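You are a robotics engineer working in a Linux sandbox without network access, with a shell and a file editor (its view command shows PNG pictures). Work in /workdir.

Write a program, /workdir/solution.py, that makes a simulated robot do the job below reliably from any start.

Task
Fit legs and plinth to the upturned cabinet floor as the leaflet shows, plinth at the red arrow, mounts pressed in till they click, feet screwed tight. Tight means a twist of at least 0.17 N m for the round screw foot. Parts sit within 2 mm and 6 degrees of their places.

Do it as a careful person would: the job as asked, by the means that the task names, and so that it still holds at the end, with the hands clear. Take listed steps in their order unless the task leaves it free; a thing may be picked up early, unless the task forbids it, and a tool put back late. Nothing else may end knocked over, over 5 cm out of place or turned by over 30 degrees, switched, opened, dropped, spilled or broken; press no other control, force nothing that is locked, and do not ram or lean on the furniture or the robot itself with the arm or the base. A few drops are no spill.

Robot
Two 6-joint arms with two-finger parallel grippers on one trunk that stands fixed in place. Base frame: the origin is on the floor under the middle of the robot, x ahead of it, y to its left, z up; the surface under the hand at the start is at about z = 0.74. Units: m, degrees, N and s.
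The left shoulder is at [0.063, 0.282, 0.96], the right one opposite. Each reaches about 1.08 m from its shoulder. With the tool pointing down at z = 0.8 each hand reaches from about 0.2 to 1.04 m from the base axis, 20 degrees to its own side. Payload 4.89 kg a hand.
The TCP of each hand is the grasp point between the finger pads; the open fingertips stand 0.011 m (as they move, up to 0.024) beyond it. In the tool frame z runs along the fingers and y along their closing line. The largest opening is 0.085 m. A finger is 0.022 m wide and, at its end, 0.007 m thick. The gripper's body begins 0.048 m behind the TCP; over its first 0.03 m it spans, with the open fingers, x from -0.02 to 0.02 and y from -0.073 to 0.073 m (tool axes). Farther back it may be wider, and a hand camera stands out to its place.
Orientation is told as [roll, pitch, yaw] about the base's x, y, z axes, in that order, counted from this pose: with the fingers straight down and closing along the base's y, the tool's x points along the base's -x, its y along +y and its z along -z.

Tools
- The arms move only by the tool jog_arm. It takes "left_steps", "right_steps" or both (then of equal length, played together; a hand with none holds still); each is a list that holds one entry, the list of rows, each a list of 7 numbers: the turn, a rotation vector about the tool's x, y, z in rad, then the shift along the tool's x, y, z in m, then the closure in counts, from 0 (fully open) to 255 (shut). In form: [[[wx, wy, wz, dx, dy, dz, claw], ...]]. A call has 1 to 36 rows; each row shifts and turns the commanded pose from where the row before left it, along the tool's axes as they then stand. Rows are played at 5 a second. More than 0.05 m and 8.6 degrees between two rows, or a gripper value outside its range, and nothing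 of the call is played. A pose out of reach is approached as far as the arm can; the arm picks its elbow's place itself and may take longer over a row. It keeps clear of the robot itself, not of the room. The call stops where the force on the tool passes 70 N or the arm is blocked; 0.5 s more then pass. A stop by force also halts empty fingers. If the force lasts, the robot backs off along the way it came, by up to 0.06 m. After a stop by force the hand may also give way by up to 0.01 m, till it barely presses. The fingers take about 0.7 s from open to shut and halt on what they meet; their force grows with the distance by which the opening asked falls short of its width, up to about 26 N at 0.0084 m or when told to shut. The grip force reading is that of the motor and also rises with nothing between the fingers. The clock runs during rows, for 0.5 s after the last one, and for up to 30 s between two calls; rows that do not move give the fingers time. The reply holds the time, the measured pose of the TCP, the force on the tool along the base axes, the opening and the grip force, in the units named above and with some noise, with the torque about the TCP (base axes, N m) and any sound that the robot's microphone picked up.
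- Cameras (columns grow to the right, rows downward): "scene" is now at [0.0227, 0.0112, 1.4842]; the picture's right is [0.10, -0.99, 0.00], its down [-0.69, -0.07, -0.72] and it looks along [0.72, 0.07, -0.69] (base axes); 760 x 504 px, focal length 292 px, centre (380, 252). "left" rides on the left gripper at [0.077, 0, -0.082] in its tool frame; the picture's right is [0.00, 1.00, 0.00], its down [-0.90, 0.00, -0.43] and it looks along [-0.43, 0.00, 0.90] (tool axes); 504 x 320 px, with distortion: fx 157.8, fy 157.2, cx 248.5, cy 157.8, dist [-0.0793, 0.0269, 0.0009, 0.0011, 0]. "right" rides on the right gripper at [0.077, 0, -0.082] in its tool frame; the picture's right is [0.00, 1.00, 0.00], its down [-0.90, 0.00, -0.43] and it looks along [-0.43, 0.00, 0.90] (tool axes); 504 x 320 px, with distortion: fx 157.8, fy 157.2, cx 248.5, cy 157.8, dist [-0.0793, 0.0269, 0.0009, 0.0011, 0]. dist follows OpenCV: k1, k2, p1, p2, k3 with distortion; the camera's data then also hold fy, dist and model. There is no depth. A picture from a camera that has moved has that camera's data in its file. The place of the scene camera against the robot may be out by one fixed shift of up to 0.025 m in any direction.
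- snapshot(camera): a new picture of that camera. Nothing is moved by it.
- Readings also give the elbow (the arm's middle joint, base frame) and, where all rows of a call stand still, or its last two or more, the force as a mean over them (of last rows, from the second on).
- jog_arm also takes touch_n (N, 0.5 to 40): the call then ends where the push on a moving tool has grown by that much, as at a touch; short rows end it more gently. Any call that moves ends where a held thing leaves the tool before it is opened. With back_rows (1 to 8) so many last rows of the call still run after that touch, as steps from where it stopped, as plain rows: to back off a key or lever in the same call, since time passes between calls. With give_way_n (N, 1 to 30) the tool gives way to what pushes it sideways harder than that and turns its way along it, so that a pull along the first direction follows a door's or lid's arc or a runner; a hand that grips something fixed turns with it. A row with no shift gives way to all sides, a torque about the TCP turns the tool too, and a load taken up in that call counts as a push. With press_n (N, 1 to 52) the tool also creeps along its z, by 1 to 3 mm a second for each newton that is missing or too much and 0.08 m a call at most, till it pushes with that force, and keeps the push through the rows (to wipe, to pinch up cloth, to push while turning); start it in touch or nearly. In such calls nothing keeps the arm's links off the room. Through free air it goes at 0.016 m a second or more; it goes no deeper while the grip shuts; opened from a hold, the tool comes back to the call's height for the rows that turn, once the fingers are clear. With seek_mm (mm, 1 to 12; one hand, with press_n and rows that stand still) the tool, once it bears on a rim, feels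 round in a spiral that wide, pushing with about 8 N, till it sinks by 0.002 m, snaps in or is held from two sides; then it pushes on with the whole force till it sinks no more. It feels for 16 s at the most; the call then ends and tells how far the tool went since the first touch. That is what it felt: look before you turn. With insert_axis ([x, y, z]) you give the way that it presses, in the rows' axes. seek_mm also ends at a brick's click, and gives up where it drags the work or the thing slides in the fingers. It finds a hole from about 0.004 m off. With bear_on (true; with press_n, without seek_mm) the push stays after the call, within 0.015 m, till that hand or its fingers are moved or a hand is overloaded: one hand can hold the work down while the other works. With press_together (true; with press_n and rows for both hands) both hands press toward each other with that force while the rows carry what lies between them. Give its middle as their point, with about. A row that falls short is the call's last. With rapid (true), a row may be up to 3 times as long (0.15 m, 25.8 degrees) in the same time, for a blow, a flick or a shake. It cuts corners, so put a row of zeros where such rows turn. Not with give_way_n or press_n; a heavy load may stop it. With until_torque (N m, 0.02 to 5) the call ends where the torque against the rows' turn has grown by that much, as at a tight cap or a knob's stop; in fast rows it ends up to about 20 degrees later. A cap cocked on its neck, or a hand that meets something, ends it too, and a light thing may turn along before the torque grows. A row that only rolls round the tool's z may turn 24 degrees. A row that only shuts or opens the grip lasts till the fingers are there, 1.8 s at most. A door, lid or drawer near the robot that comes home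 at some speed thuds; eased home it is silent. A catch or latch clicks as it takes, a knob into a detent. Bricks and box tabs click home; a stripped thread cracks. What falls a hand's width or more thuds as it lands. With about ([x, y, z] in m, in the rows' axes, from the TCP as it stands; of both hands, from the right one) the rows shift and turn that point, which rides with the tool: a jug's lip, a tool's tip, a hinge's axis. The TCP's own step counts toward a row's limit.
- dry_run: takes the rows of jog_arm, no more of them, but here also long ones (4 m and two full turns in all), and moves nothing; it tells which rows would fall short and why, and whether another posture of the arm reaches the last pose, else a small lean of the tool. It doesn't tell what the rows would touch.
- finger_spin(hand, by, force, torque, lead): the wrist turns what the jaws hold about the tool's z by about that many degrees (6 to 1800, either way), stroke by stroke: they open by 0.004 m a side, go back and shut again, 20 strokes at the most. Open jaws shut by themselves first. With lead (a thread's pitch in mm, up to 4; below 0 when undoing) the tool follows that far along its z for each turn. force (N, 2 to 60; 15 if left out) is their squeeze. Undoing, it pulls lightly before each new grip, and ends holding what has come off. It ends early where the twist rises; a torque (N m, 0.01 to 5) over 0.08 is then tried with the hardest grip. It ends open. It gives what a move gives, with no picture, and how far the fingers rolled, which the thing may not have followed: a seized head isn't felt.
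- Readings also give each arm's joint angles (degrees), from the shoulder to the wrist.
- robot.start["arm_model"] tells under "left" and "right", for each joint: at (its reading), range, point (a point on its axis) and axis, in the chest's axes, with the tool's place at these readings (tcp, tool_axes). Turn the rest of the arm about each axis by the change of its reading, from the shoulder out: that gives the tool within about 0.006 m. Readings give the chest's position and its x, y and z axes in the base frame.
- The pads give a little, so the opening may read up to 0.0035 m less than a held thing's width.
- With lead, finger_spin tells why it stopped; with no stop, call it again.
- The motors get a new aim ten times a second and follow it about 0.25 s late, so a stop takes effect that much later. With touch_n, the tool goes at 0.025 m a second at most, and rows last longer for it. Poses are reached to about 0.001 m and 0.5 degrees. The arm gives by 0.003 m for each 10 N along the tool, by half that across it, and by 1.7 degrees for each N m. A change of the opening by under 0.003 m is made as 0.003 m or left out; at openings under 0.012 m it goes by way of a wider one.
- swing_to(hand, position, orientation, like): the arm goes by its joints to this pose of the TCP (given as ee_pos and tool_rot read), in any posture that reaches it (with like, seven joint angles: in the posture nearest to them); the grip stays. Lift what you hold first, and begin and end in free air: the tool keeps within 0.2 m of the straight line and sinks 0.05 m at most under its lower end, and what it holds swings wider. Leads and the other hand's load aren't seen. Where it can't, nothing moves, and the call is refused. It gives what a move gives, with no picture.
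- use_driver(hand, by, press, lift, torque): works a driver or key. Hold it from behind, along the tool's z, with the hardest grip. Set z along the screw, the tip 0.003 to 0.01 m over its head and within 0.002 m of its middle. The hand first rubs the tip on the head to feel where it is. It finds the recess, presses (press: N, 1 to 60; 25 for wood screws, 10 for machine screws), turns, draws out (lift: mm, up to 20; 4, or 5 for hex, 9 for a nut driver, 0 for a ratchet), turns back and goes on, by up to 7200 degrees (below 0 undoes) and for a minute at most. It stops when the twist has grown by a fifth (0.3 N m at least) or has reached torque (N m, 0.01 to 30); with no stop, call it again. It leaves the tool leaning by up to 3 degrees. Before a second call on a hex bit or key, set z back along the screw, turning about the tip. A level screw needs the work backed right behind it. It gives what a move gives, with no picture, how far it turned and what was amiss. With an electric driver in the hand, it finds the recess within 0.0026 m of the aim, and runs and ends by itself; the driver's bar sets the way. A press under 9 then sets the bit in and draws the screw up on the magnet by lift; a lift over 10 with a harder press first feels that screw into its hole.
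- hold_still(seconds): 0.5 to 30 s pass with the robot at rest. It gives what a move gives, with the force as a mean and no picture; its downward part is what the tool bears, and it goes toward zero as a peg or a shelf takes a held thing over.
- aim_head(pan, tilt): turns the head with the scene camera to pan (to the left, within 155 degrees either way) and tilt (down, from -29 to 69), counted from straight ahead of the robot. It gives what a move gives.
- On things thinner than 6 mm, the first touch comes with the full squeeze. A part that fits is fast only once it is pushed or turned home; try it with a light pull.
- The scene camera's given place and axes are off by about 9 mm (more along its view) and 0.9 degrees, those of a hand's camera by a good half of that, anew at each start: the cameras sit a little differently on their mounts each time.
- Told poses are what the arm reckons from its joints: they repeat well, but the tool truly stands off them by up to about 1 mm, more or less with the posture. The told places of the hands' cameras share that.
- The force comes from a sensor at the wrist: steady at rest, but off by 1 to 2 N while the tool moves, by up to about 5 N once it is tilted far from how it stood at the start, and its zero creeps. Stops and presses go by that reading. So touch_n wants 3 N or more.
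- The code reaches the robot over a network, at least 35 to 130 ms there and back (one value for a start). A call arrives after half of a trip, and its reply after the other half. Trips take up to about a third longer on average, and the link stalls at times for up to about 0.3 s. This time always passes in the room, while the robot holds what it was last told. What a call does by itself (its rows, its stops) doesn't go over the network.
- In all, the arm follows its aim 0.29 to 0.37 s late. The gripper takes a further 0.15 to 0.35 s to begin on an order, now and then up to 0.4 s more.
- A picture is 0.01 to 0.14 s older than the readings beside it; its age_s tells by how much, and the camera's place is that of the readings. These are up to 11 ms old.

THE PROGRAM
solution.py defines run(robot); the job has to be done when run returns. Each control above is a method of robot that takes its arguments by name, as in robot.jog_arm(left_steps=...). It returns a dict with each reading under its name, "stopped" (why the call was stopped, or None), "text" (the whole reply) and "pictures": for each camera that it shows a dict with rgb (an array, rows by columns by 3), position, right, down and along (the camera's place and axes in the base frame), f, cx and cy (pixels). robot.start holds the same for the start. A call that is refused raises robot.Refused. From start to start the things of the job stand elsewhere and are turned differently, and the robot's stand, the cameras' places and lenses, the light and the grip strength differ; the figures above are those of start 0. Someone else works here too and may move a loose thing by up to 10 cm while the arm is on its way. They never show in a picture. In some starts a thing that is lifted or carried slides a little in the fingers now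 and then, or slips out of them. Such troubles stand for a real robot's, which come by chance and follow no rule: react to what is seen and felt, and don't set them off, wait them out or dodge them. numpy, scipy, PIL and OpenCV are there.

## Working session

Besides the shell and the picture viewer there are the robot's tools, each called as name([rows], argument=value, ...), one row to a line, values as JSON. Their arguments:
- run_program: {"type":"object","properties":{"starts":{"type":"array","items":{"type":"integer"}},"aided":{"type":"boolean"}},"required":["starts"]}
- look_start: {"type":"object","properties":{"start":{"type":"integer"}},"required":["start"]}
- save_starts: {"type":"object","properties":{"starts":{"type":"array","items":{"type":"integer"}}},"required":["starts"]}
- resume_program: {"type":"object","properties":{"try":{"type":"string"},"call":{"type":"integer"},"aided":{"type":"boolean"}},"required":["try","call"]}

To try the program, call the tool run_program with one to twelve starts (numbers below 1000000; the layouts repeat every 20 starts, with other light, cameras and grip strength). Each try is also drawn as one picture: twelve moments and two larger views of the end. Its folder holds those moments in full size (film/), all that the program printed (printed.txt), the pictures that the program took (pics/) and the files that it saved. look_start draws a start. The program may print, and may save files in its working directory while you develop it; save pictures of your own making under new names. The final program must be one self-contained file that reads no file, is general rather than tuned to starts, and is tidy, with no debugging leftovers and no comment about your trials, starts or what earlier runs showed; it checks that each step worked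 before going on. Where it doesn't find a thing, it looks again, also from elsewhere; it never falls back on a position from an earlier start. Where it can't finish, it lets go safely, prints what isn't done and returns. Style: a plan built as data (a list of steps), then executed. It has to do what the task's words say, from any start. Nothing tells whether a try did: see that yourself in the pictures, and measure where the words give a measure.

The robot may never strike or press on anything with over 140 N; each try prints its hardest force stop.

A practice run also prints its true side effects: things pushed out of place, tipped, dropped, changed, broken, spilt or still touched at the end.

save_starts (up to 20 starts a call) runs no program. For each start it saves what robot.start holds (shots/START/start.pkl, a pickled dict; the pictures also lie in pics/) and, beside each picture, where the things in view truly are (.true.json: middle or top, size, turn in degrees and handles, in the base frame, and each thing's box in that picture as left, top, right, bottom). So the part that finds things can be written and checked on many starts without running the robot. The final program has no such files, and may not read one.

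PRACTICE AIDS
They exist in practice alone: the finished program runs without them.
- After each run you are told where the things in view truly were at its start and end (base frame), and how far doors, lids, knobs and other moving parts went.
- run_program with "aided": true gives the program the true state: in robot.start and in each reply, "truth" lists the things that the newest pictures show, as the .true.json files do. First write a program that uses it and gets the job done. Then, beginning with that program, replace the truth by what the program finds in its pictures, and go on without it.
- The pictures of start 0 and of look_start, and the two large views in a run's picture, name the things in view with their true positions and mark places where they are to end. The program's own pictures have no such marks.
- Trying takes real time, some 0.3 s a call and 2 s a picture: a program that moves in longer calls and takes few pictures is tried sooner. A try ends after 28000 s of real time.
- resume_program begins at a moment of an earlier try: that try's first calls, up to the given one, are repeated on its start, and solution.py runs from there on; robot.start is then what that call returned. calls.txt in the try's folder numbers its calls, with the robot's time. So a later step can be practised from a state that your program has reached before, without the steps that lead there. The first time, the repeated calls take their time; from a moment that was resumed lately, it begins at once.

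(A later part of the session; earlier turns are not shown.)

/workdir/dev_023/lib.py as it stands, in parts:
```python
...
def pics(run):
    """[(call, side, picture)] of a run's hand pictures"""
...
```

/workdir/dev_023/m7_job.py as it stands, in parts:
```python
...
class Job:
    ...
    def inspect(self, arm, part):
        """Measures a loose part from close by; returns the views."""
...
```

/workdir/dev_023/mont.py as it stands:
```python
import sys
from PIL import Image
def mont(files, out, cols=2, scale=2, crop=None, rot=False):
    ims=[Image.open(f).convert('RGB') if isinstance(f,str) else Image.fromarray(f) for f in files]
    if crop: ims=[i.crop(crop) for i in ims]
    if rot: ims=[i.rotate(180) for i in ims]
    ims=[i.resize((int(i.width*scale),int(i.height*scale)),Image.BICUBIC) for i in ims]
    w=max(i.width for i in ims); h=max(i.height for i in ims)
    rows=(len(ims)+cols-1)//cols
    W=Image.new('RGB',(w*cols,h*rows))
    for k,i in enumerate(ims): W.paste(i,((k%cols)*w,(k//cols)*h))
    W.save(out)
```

View /workdir/runs/023_start147/film.png

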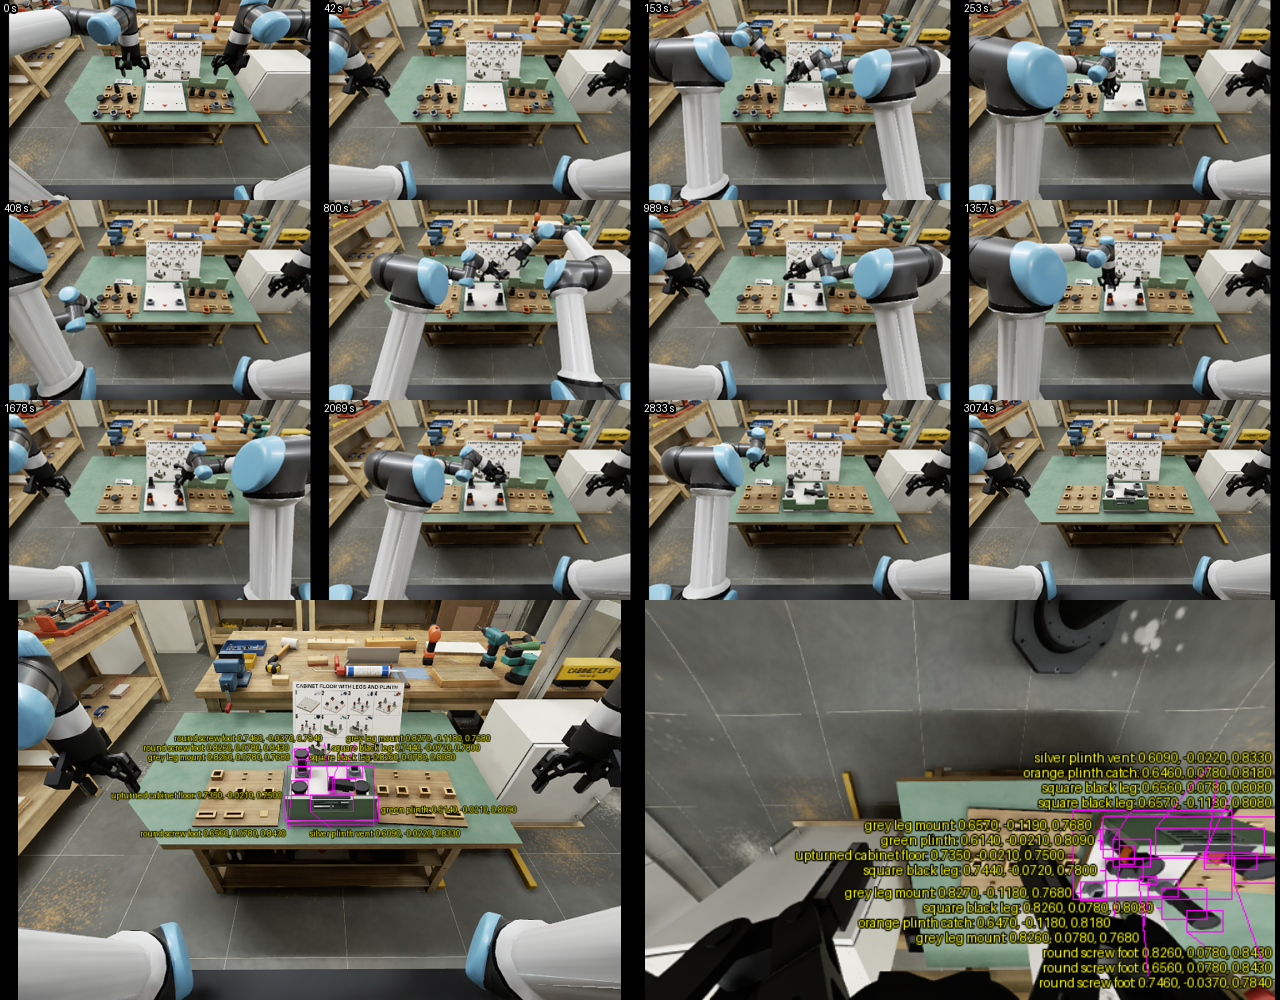

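```bash
cd /workdir; cat dev/lib.py | head -80; ls runs/023_start147/pics | tail -130 | grep png | tr '\n' ' '; sed -n 1486,1546p runs/023_start147/calls.txt | cut -c1-170
```

```text
import glob, pickle, sys, time
sys.path.insert(0,'/workdir/dev')
from mont import mont
for _f in sorted(glob.glob('/workdir/dev/m[0-9]_*.py')):
    exec(compile(open(_f).read(), _f, 'exec'), globals())
def overlay(view, parts, others=None, sc=3, box=None, gamma=.8, col=(255,0,255)):
    im=view.picture['rgb']
    if box is None: box=(0,0,im.shape[1],im.shape[0])
    x0,y0,w,h=box
    im=cv2.warpAffine(im,np.array([[sc,0,-x0*sc],[0,sc,-y0*sc]],float),(int(w*sc),int(h*sc)),flags=cv2.INTER_CUBIC)
    im=(255*(im/255.)**gamma).astype(np.uint8)
    for p in parts:
        e,o,_=visible(p.shape,p.pose,view,[q for q in (parts if others is None else others) if q is not p])
        for q in (view.project(apply(p.pose,p.shape.points[e]))-(x0,y0))*sc:
            cv2.circle(im,(int(round(q[0])),int(round(q[1]))),1 if sc>2.5 else 0,col,-1)
    return im[::-1,::-1].copy() if view.hands else im
def closeup(view, part, w=90, sc=4, others=(), h=None, **k):
    h=h or w
    c=np.round(view.project(part.middle))
    return overlay(view,[part],others,sc,(c[0]-w/2,c[1]-h/2,w,h),**k)
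def pp(T): return '%s %s'%(np.round(T[:3,3]*1e3,1),np.round(Rotation.from_matrix(T[:3,:3]).as_euler('xyz',degrees=True),1))

def toolT(s):
    T=np.eye(4); T[:3,:3]=s['R']; T[:3,3]=s['p']; return T

NAMES={'green plinth':PLINTH,'grey leg mount':MOUNT,'orange plinth catch':CATCH,'round screw foot':FOOT,'silver plinth vent':VENT,'square black leg':LEG}
def load(n,tags=('survey',)):
    d=pickle.load(open(f'/workdir/data/s{n}.pkl','rb')); cal=pickle.load(open('/workdir/data/cal.pkl','rb'))[n]
    V={side:[View(s,cal[side][0],cal[side][2],[(toolT(s),s['gap'])]) for s in d['shots'] if s['side']==side and s['tag'] in tags] for side in cal}
    return V,cal,[t for t in d['truth'] if t['name'] in NAMES]

import json, os
from PIL import Image
def pics(run):
    """[(call, side, picture)] of a run's hand pictures"""
    d='/workdir/runs/'+run
    calls=[int(l.split()[0]) for l in open(d+'/calls.txt') if 'snapshot' in l]
    files=sorted([f for f in glob.glob(d+'/pics/*.png') if not os.path.basename(f).startswith('000_')],key=lambda f:int(os.path.basename(f).split('_')[0]))
    out=[]
    for c,f in zip(calls[-len(files):],files):
        out.append((c,f[:-4].split('_')[-1],f))
    return out
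def picture(f):
    p=json.load(open(f[:-4]+'.json')); p['rgb']=np.array(Image.open(f).convert('RGB')); return p
CAMT=np.eye(4); _a=np.radians(25.5); CAMT[:3]=np.column_stack([(0,1,0),(-np.cos(_a),0,-np.sin(_a)),(-np.sin(_a),0,np.cos(_a)),(0.077,0,-0.082)])
def view_of(f,offset=np.zeros(6),white=np.ones(3),gap=.085):
    p=picture(f); v=View(p); return View(p,offset,white,[(v.told@inv(CAMT),gap)])

SH={s.name:s for s in (MOUNT,LEG,CATCH,FOOT,VENT,PLINTH,LEAFLET,FLOOR)}|dict(enumerate(TRAYS))|{'tray':TRAYS[0]}
def records(run):
    out=[]
    with open(f'/workdir/runs/{run}/rec.pkl','rb') as f:
        while True:
            try: out.append(pickle.load(f))
            except EOFError: return out
@functools.lru_cache(None)
def picfiles(run): return {c:f for c,s,f in pics(run)}
def rebuild(run,m,error=None):
    v=View(picture(picfiles(run)[m['call']]),np.zeros(6),m['white'],m['hands'],m['frame'],error if m['shared'] else None); v.pose=m['pose']; return v
def restore(path):
    S = pickle.load(open('/workdir/runs/'+path+'.pkl', 'rb'))
    _init, Arm.__init__ = Arm.__init__, lambda *a: None
    job = Job(None, PLAN); Arm.__init__ = _init
    for a,d in zip(job.arms,S['arms']):
        a.lost_at=None; vars(a).update(d); a.part = d['held'] and Part(SH[d['held'][0]], np.eye(4), d['held'][1])
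    b = job.bench = Bench(job.arms, S['floor']); b.boards = [Part(SH[n], p) for n, p in S['boards']]
    b.loose = [Part(SH[n], p, s) for n, p, s in S['loose']]; b.fitted = [Part(SH[n], p) for n, p in S['fitted']]
    return job
np.set_printoptions(suppress=True,linewidth=200,precision=1)
def views_between(run,J,a,b):
    out=[]
    for c,s,f in pics(run):
        if a<=c<=b and s in('left','right'):
            arm=J.arms[s=='right']; v=view_of(f); w=View(v.picture,arm.offset,arm.white,v.hands,shift(*-arm.bias)); w.side=s; w.call=c; out.append(w)
    return out
def updates(run):
    for r in records(run):
        if r['kind']=='update':
            r['known']=[Part(SH[n],p) for n,p in r['things']]
            r['load']=lambda r=r:[([rebuild(run,m) for m in ms],c,reach) for ms,c,reach in r['regions']]
598_right.png 601_right.png 605_right.png 625_right.png 627_left.png 630_left.png 633_left.png 639_right.png 648_right.png 652_right.png 655_right.png 658_right.png 673_right.png 675_left.png 678_left.png 681_left.png 687_right.png 696_right.png 700_right.png 703_right.png 708_right.png 723_right.png 725_left.png 728_left.png 731_left.png 746_right.png 751_right.png 754_right.png 758_right.png 762_right.png 766_right.png 770_right.png 773_right.png 776_right.png 780_right.png 784_right.png 788_right.png 804_right.png 806_left.png 809_left.png 812_left.png 816_right.png 825_right.png 830_left.png 833_left.png 838_left.png 853_left.png 855_right.png 858_right.png 861_right.png 866_left.png 877_left.png 884_right.png 887_right.png 891_right.png 906_right.png 908_left.png 911_left.png 914_left.png 918_right.png 928_right.png 932_right.png 985_left.png 988_left.png 993_left.png 1486 2642.2 s snapshot
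1487 2643.8 s jog_arm
1488 2646.7 s jog_arm
1489 2647.8 s hold_still
1490 2647.8 s snapshot
1491 2649.5 s jog_arm
1492 2650.4 s jog_arm
1493 2651.3 s jog_arm
1494 2652.3 s jog_arm
1495 2653.2 s jog_arm
1496 2656.1 s jog_arm
1497 2658.1 s jog_arm
1498 2660.6 s jog_arm
1499 2661.7 s hold_still
1500 2667.9 s jog_arm
1501 2668.9 s jog_arm
1502 2672.3 s jog_arm
1503 2673.4 s hold_still
1504 2673.4 s snapshot
1505 2674.5 s hold_still
1506 2674.6 s snapshot
1507 2676.5 s jog_arm
1508 2677.6 s hold_still
1509 2677.7 s snapshot
1510 2679.7 s jog_arm
1511 2681.0 s hold_still
1512 2681.1 s snapshot
1513 2684.5 s jog_arm
1514 2690.6 s jog_arm
1515 2692.5 s jog_arm
1516 2694.2 s jog_arm
1517 2699.4 s jog_arm
1518 2700.4 s hold_still
1519 2701.3 s jog_arm
1520 2702.3 s jog_arm
1521 2703.2 s jog_arm
1522 2704.1 s jog_arm
1523 2707.0 s jog_arm
1524 2708.3 s jog_arm
1525 2709.6 s jog_arm
1526 2712.6 s jog_arm
1527 2715.7 s jog_arm
1528 2718.4 s jog_arm
1529 2720.0 s jog_arm
1530 2724.3 s jog_arm
1531 2725.4 s hold_still
1532 2725.5 s snapshot
1533 2726.6 s hold_still
1534 2726.6 s snapshot
1535 2728.6 s jog_arm
1536 2729.6 s hold_still
1537 2729.7 s snapshot
1538 2731.7 s jog_arm
1539 2732.7 s hold_still
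1540 2732.8 s snapshot
1541 2737.1 s jog_arm
1542 2740.6 s jog_arm
1543 2742.6 s jog_arm
1544 2743.6 s hold_still
1545 2743.7 s snapshot
1546 2744.7 s jog_arm
```

```bash
cd /workdir; cat > /tmp/a.py <<'E'
from lib import *
run='023_start147'
ims=[]
for c,s,f in pics(run):
    if 1478<=c<=1560:
        im=np.array(Image.open(f).convert('RGB'))[::-1,::-1].copy(); cv2.putText(im,f'{c} {s}',(5,20),0,.7,(255,255,0),2); ims.append(im)
print(len(ims)); mont(ims,'/tmp/m.png',3,1)
E
dev/py /tmp/a.py
```

```text
15
```

View /tmp/m.png

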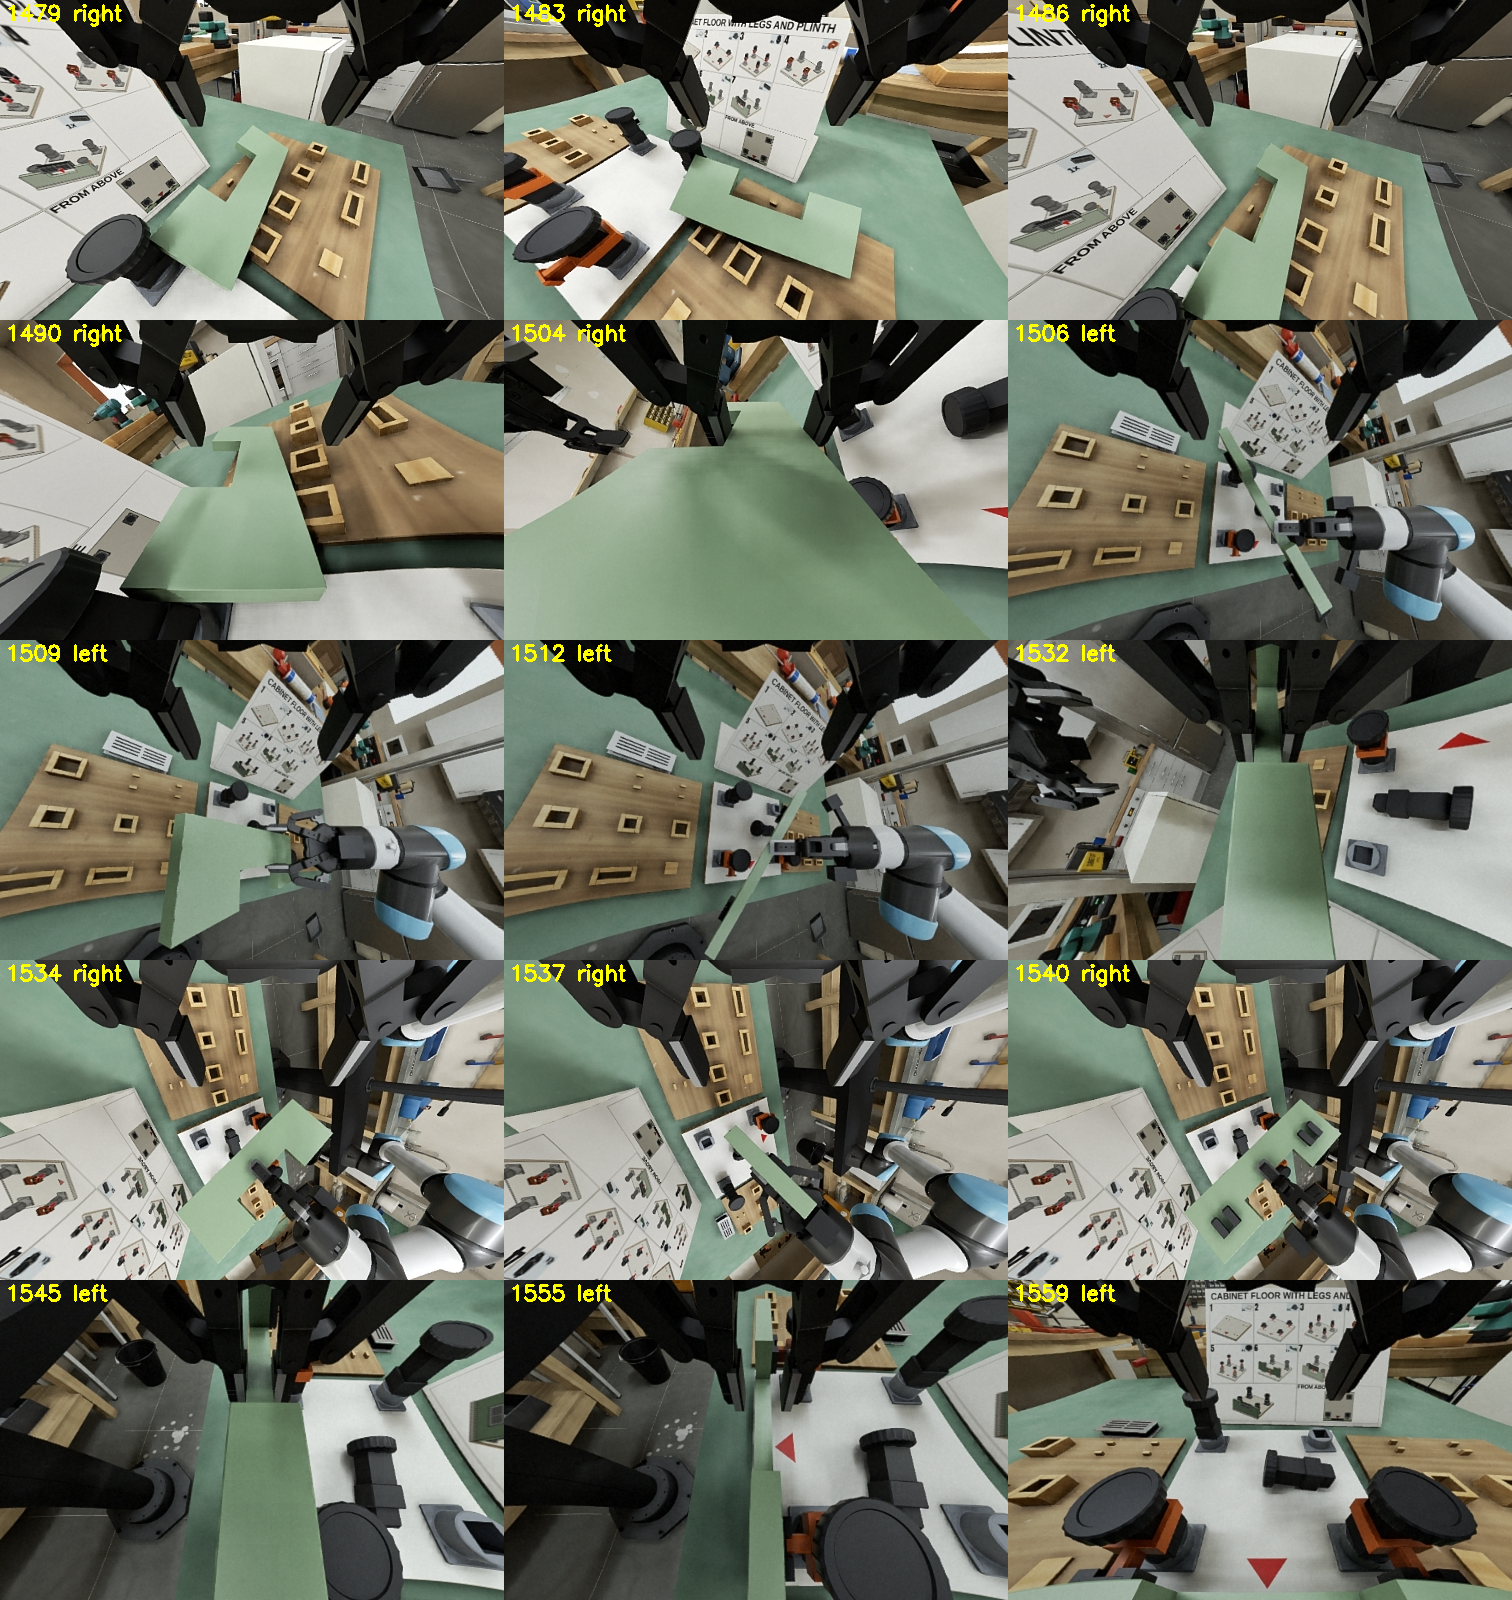

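```bash
cd /workdir; sed -n 250,345p runs/023_start148/log.txt | grep -v 'stroke' | cut -c1-260;  sed -n 150,235p runs/023_start159/log.txt | cut -c1-260
```

```text
1282 2182.8  FIT foot 2 setbacks 0
1282 2182.8      choose left [751.3 446.9 763.9] [-0.7  2.7 -0.2] 0.52 (-98, 92, 89.3)
1290 2197.5      inspect 0.48 [751.8 447.  765. ] [-0.   0.2  0.1] moved 1.4 err [-1.2 -1.   0.7] tilt 0.2/0 yaw 0/127.0
1290 2197.5      grasp [ 0.   0.  14.9] [  0.   0. -90.] tool [751.8 447.  780. ] [ 0.   0.2 10.1] gap 62
1295 2204.6      take, last match 0.55 err [-1.3 -1.1  0.7] tilt 1.1/0 yaw -0/127.0
1300 2211.6        push [ -1.   -0.1 -55. ] 7 short 5.6 F [-0.8  0.9  0.1] T [-0.16 -0.14  0.07] gap 62.5 
1301 2213.0        !! take the fingers did not get round the part
1301 2213.0  RECOVER
1320 2238.2    follow True 5 0.90 [-0.4  0.4  0. ] [0.  0.  0.1]
1320 2238.2    SEARCH
1333 2256.8      update missing [] new [] gone [] UNSEEN []
1333 2256.8  FIT foot 2 setbacks 1
1333 2256.8      choose right [ 806.7 -364.4  773.3] [-1.6  4.1  0.7] 0.49 (98, 92, 89.3)
1341 2271.7      inspect 0.40 [ 806.8 -363.4  773.9] [-0.1  0.2 -0. ] moved 1.4 err [-0.2 -0.4  0.6] tilt 0.2/2 yaw -0/-104.0
1341 2271.7      grasp [ 0.   0.  19.9] [  0.   0. -90.] tool [ 806.9 -363.4  793.8] [-0.1  0.2 10. ] gap 62
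1345 2277.9      take, last match 0.41 err [-0.1 -0.6  0.3] tilt 1.3/2 yaw 0/-104.0
1351 2286.7      took [ 0.5  0.1 -0.1] [ 0.   0.4 -0.4] F [ 1.2  1.6 -0.2] T [-0.24  0.2   0.03] gap 51.2 want 50.8
1353 2290.4    load foot 0.90
1368 2311.9      gauge 0.54 [-0.5  1.1  0.9] [-0.7  1.4 -6.7] bias [-0.2  0.5  0.1] gap 51.2 z 918 err [ 0.3 -0.3 -1.1] tilt 49.7/49 yaw -163/75.0
1372 2323.8    seat 0.64 floor [-0.1 -0.7  0. ] -0.1 host [-0.2  0.3  0. ] 0.7 tool right [ 873.  -136.3  943.2] [ -0.4  -1.7 172.5] err [ 0.1 -0.7 -0.5] tilt 0.3/2 yaw 169/58.0
1377 2333.6      push [ -0.   -0.  -25.2] 8 short 8.9 F [0.9 1.4 0.4] T [-0.17  0.12  0.01] gap 51.2 [ 0.6 -0.2 11.8] [ 0.1 -0.2  0. ]
1377 2333.6    inserted
1381 2339.2    confirm 0.55 1 [ 1.   0.2 10.3] [ 0.2 -2.9 -0.7] err [-1.7  0.3 -1.3] tilt 3.0/0 yaw 168/58.0
1381 2339.2    SCREW
1385 2342.9      follow True 1 0.57 [-0.8  0.2  0. ] [ 0.   0.  -0.1]
1385 2342.9      take, last match 0.57 err [-1.9 -1.3  0. ] tilt 0.0/0 yaw -91/-91.0
1391 2351.9      took [ 0.  -0.2 -1.1] [ 0.  -0.2 -0.1] F [ 0.9  1.5 -0.5] T [-0.25  0.15  0.01] gap 50.5 want 50.8
1434 2459.1  FIT foot 1 setbacks 0
1434 2459.1      choose left [751.8 446.9 765. ] [-0.1  1.1 -0.1] 0.48 (-98, 92, 89.3)
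1442 2472.6      inspect 0.48 [751.9 446.9 764.8] [-0.   0.2  0.1] moved 0.3 err [-1.1 -1.1  0.5] tilt 0.2/0 yaw 0/127.0
1442 2472.6      grasp [ 0.   0.  14.9] [  0.   0. -90.] tool [752.  446.9 779.8] [ 0.   0.2 10.1] gap 62
1447 2479.4      take, last match 0.55 err [-1.3 -1.1  0.8] tilt 1.0/0 yaw -0/127.0
1452 2486.6        push [ -1.   -0.2 -55. ] 7 short 5.2 F [-0.6 -0.1  0.3] T [-0.01 -0.05  0.02] gap 62.5 
1453 2487.9        !! take the fingers did not get round the part
1453 2487.9  RECOVER
1475 2516.3    follow True 5 0.89 [ 0.6  0.3 -0. ] [0.  0.  0.2]
1475 2516.3    SEARCH
1488 2534.7      update missing [] new [] gone [] UNSEEN []
1488 2534.7  FIT foot 1 setbacks 1
1488 2534.7      choose left [751.8 446.9 765.1] [-0.2  1.  -0.2] 0.48 (-98, 92, 89.3)
1495 2545.9      inspect 0.51 [751.9 447.1 764.6] [-0.1  0.2 -0. ] moved 0.6 err [-1.1 -0.9  0.3] tilt 0.2/0 yaw -0/127.0
1495 2545.9      grasp [ 0.   0.  14.9] [  0.   0. -90.] tool [751.9 447.1 779.5] [-0.   0.2 10. ] gap 62
1500 2553.1      take, last match 0.55 err [-1.3 -1.1  0.3] tilt 1.0/0 yaw 0/127.0
1505 2560.0        push [ -0.9  -0.3 -55. ] 7 short 5.6 F [-0.8  0.6  0.1] T [-0.07 -0.09  0.01] gap 62.5 
1506 2561.4        !! take the fingers did not get round the part
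1506 2561.4  RECOVER
1525 2586.6    follow True 5 0.90 [ 0.1 -0.   0. ] [ 0.  0. -0.]
1525 2586.6    SEARCH
1538 2604.9      update missing [] new [('foot', 0.51, 752, 446, 757)] gone [('foot', 751, 446, 758)] UNSEEN []
1538 2604.9  FIT foot 1 setbacks 2
1538 2604.9      choose left [752.3 447.1 763.6] [-1.1  1.   0.4] 0.51 (-98, 92, 89.3)
1545 2621.7      inspect 0.50 [751.8 446.7 764.7] [0.  0.2 0. ] moved 1.2 err [-1.3 -1.3  0.4] tilt 0.2/0 yaw 0/127.0
1545 2621.7      grasp [ 0.   0.  14.9] [  0.   0. -90.] tool [751.8 446.7 779.6] [ 0.   0.2 10. ] gap 62
1550 2628.1      take, last match 0.53 err [-1.5 -1.2  0.7] tilt 1.0/0 yaw -0/127.0
1555 2635.0        push [ -1.   0. -55.] 7 short 5.3 F [-0.3  0.1  0. ] T [-0.03 -0.12  0.04] gap 62.5 
1556 2636.3        !! take the fingers did not get round the part
1556 2636.3  RECOVER
1580 2667.0    follow True 5 0.92 [0.  0.1 0. ] [0. 0. 0.]
1580 2667.0    SEARCH
1594 2686.4      update missing [] new [] gone [] UNSEEN []
1594 2686.4  FIT foot 1 setbacks 3
1594 2686.4      choose left [751.6 446.8 765. ] [ 0.   1.  -0.3] 0.50 (-98, 92, 89.3)
1601 2698.5      inspect 0.56 [751.6 447.  764.6] [ 0.   0.2 -0. ] moved 0.5 err [-1.4 -1.   0.3] tilt 0.2/0 yaw -0/127.0
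1601 2698.5      grasp [ 0.   0.  14.9] [  0.   0. -90.] tool [751.7 447.  779.5] [ 0.1  0.2 10. ] gap 62
1606 2705.2      take, last match 0.55 err [-1.6 -1.   0.4] tilt 1.0/0 yaw -0/127.0
1611 2711.9        push [ -0.9   0.1 -55. ] 7 short 5.9 F [-0.3  0.7 -0.2] T [-0.12 -0.03  0.02] gap 62.5 
1612 2713.3        !! take the fingers did not get round the part
1612 2713.3  RECOVER
1633 2740.5    follow True 5 0.91 [-0.1 -0.2  0. ] [ 0.  0. -0.]
1633 2740.5    SEARCH
1646 2758.7      update missing [] new [] gone [] UNSEEN []
1646 2758.7    SURVEY
1731 2865.7      update missing [] new [] gone [] UNSEEN []
1731 2865.7  FIT foot 1 setbacks 4
1731 2865.7      choose left [751.5 447.  764.7] [ 0.1  1.  -0.2] 0.56 (-98, 92, 89.3)
1740 2881.4      inspect 0.49 [752.  446.8 764.7] [-0.   0.2 -0.1] moved 0.6 err [-1.1 -1.2  0.4] tilt 0.2/0 yaw -0/127.0
1740 2881.4      grasp [ 0.   0.  14.9] [  0.   0. -90.] tool [752.  446.8 779.7] [0.  0.2 9.9] gap 62
1746 2889.5      take, last match 0.55 err [-1.3 -1.1  0.6] tilt 0.8/0 yaw 0/127.0
1751 2896.7        push [ -0.8   0.1 -55. ] 7 short 5.5 F [-0.7 -0.3 -1. ] T [ 0.02 -0.1   0.04] gap 62.5 
1752 2898.0        !! take the fingers did not get round the part
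1752 2898.0  Traceback (most recent call last):
  File "solution.py", line 2068, in g
    try: r = f(self, *a, **k)
             ~^^^^^^^^^^^^^^^
  File "solution.py", line 1628, in take
 729 1195.0      gauge 0.45 [ 0.7  0.1 -0.2] [1.1 0.  1.4] bias [ 0.3  0.  -0.6] gap 28.1 z 919 err [-0.4  0.2  0.5] tilt 51.2/51 yaw 179/90.0
 731 1201.9      INJECT leg [804.3 -50.5 881.7] [ 3.9 -1.8 12.5]
 736 1209.4      !! carry the leg slipped out of the fingers
 736 1209.4  RECOVER
 755 1233.5    follow True 5 0.87 [-0.5  0.3  0. ] [ 0.   0.  -0.1]
 755 1233.5    SEARCH
 768 1249.7      update missing [] new [('catch', 0.47, 773, -193, 757), ('leg', 0.46, 885, -54, 776)] gone [('catch', 774, -193, 756)] UNSEEN []
 768 1249.7  FIT leg 3 setbacks 1
 768 1249.7      choose right [867.4 -63.6 776.7] [ 90.6   0.5 117.8] 0.46 (98, -78, 27.3)
 775 1261.5      inspect 0.54 [867.  -63.1 777.3] [ 90.5  -0.4 117.9] moved 0.9 err [-0.8  1.5  0.2] tilt 90.5/90 yaw 118/-152.0
 775 1261.5      grasp [  0.  -11.4  11. ] [90. 90.  0.] tool [876.9 -58.  788.6] [  -0.4   -0.5 -152.1] gap 44
 780 1269.2      take, last match 0.74 err [-0.7  1.3 -0. ] tilt 90.5/90 yaw 118/-152.0
 786 1277.8      took [-0.1  0.5  0.1] [-0.3 -0.1 -0.1] F [ 0.3 -0.5  1.4] T [0.09 0.04 0.02] gap 34.0 want 33.4
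 788 1281.3    load leg 1.40
 789 1287.2          >> jog_arm {} ['heard: thud', 'stopped in row 24 (right hand): the held thing left the tool; the commanded pose is now the measured one']
 790 1289.2          !! travel the leg slipped out of the fingers
 790 1289.2  RECOVER
 808 1310.8    follow True 5 0.90 [-0.   0.2  0. ] [0. 0. 0.]
 808 1310.8    SEARCH
 826 1334.5      update missing [] new [('leg', 0.48, 902, 190, 761)] gone [] UNSEEN []
 826 1334.5  FIT leg 3 setbacks 2
 826 1334.5      choose left [881.9 190.2 761.9] [-89.9  25.8 -89.6] 0.48 (98, 92, 27.3)
 835 1356.6      inspect 0.52 [881.2 189.9 762.4] [-89.7  23.2 -89.9] moved 1.0 err [-0.2  0.9 -0.5] tilt 89.8/90 yaw -90/90.0
 835 1356.6        !! best_grasp the leg cannot be got at
 835 1356.6  RECOVER
 859 1384.5    follow True 5 0.90 [ 0.2 -0.2  0. ] [0.  0.  0.3]
 859 1384.5    SEARCH
 876 1404.8      update missing [] new [('catch', 0.32, 774, 251, 756)] gone [('catch', 774, 251, 757)] UNSEEN []
 876 1404.8    SURVEY
 949 1499.2      update missing [] new [('foot', 0.4, 846, -307, 766)] gone [('foot', 845, -307, 767)] UNSEEN []
 949 1499.2  FIT leg 3 setbacks 3
 949 1499.2      choose right [881.2 189.9 762.4] [-89.7  23.2 -89.9] 0.52 (98, 92, 27.3)
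 956 1539.0      inspect 0.45 [881.  190.2 762.1] [-89.1  22.9 -89.9] moved 0.3 err [-0.4  1.1 -0.6] tilt 89.2/90 yaw -90/90.0
 956 1539.0        !! best_grasp the leg cannot be got at
 956 1539.0  RECOVER
 974 1560.3    follow True 5 0.90 [-0.1  0.   0. ] [ 0.   0.  -0.3]
 974 1560.3    SEARCH
 992 1584.3      update missing [] new [] gone [] UNSEEN []
 992 1584.3    SURVEY
1069 1676.3      update missing [] new [('catch', 0.44, 774, 251, 757), ('foot', 0.41, 846, -307, 766), ('foot', 0.4, 830, 477, 767)] gone [('foot', 846, -307, 766), ('foot', 830, 477, 767), ('catch', 774, 251, 756)] UNSEEN []
1069 1676.3  FIT leg 3 setbacks 4
1069 1676.3      choose right [ 922.2 -238.5  767. ] [ 0.6 -0.2 38.9] 0.53 (98, -78, 27.3)
1076 1706.7      inspect 0.49 [ 922.2 -237.8  769.3] [ 0.1  0.1 39.7] moved 2.5 err [-0.7  1.2  0.9] tilt 0.1/0 yaw 40/40.0
1076 1706.7      grasp [ 0.   0.2 49.9] [  0.  -7. -90.] tool [ 922.1 -238.   819.2] [ 0.1 -6.9 39.7] gap 39
1080 1713.3      take, last match 0.54 err [-0.7  1.2  0.8] tilt 0.1/0 yaw 40/40.0
1086 1721.5      took [ 0.6 -0.1  0. ] [-0.2 -0.4 -0.3] F [0.4 1.2 1. ] T [-0.18  0.1  -0.01] gap 28.1 want 27.8
1088 1725.0    load leg 1.50
1104 1748.0      gauge 0.44 [-0.2  0.2 -0.3] [0.8 0.3 0.9] bias [-0.9  0.6 -1. ] gap 28.1 z 945 err [0.4 0.  0.4] tilt 61.3/61 yaw 173/174.0
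1107 1755.4    seat 0.70 floor [ 2.  -0.5 -0. ] 0.4 host [-1.6  0.1  0. ] -0.1 tool right [797.4 -70.2 905.5] [ 0.9 -7.5 -0.7] err [0.4 0.5 0.4] tilt 0.3/1 yaw -2/-1.0
1112 1763.5      push [ -0.   -0.  -34.4] 8 short 25.1 F [ 0.4 -0.8 -0.2] T [-0.11  0.07 -0.02] gap 28.1 [-0.2 -0.4 14.6] [-0.  -0.1  0.4]
1113 1767.8      push [ -0.  -0. -27.] 12 short 12.4 F [ 0.9 -1.3  2.5] T [-0.21  0.14  0.  ] gap 28.1 [-0.2 -0.4  0. ] [-0.2 -0.1  0.2]
1113 1767.8    inserted
1117 1773.0    confirm 0.60 1 [-0.8  0.2 -2.5] [0.  0.7 1.1] err [ 1.8  1.  -2.7] tilt 0.7/0 yaw -0/0.0
1117 1773.0  FIT leg 2 setbacks 0
1117 1773.0      choose left [881.  190.2 762.1] [-89.1  22.9 -89.9] 0.45 (-98, 92, 27.3)
1127 1788.8      inspect 0.53 [880.9 190.  763.1] [-89.8  22.3 -90.2] moved 0.8 err [-0.5  0.9  0.2] tilt 89.8/90 yaw -90/90.0
1127 1788.8        !! best_grasp the leg cannot be got at
1127 1788.8  RECOVER
1151 1817.3    follow True 5 0.89 [-1.2 -0.1  0. ] [ 0.   0.  -0.1]
1151 1817.3    SEARCH
1168 1837.2      update missing [] new [] gone [] UNSEEN []
1168 1837.2  FIT leg 2 setbacks 1
1168 1837.2      choose right [880.9 190.  763.1] [-89.8  22.3 -90.2] 0.53 (-98, 92, 27.3)
1178 1868.6      inspect 0.48 [880.8 190.2 762.3] [-89.1  23.5 -89.8] moved 0.7 err [-0.6  1.1 -0.4] tilt 89.1/90 yaw -90/90.0
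1178 1868.6        !! best_grasp the leg cannot be got at
1178 1868.6  RECOVER
1196 1890.0    follow True 5 0.90 [-0.2  0.1  0. ] [ 0.   0.  -0.3]
1196 1890.0    SEARCH
1214 1913.7      update missing [] new [('leg', 0.48, 901, 189, 761), ('foot', 0.43, 1078, 446, 758)] gone [('leg', 901, 190, 762), ('foot', 1078, 445, 758)] UNSEEN []
1214 1913.7    SURVEY
1290 2017.9      update missing [] new [('foot', 0.44, 846, -307, 767), ('catch', 0.28, 774, 251, 757)] gone [('catch', 774, 251, 757), ('foot', 846, -307, 766)] UNSEEN []
1290 2017.9  FIT leg 2 setbacks 2
1290 2017.9      choose left [881.2 189.4 761.9] [ 90.2 -22.5  90.4] 0.48 (-98, 92, 27.3)
1300 2063.9      inspect 0.54 [881.2 190.1 762.8] [ 89.8 -23.4  90. ] moved 1.2 err [-0.2  1.  -0.1] tilt 89.8/90 yaw 90/90.0
1300 2063.9        !! best_grasp the leg cannot be got at
1300 2063.9  RECOVER
1324 2092.0    follow True 5 0.89 [ 0.2 -0.2  0. ] [0.  0.  0.2]
1324 2092.0    SEARCH
1341 2112.3      update missing [] new [] gone [] UNSEEN []
1341 2112.3  FIT leg 2 setbacks 3
1341 2112.3      choose right [881.2 190.1 762.8] [ 89.8 -23.4  90. ] 0.54 (-98, 92, 27.3)
1349 2131.8      inspect 0.46 [881.  189.9 762. ] [ 88.9 -23.   90. ] moved 0.6 err [-0.4  0.8 -0.6] tilt 89.0/90 yaw 90/90.0
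1349 2131.8        !! best_grasp the leg cannot be got at
1349 2131.8  Traceback (most recent call last):
  File "solution.py", line 2068, in g
    try: r = f(self, *a, **k)
```

```bash
cd /workdir; cat > /tmp/a.py <<'E'
from lib import *
import glob
ims=[np.array(Image.open(f)) for f in sorted(glob.glob('/workdir/runs/023_start148/dbg_1[23456]*inspect.jpg'))[-5:]+sorted(glob.glob('/workdir/runs/023_start159/dbg_*inspect.jpg'))[-3:]]
mont(ims,'/tmp/m.png',2,1)
E
dev/py /tmp/a.py
```

```text
(no output)
```

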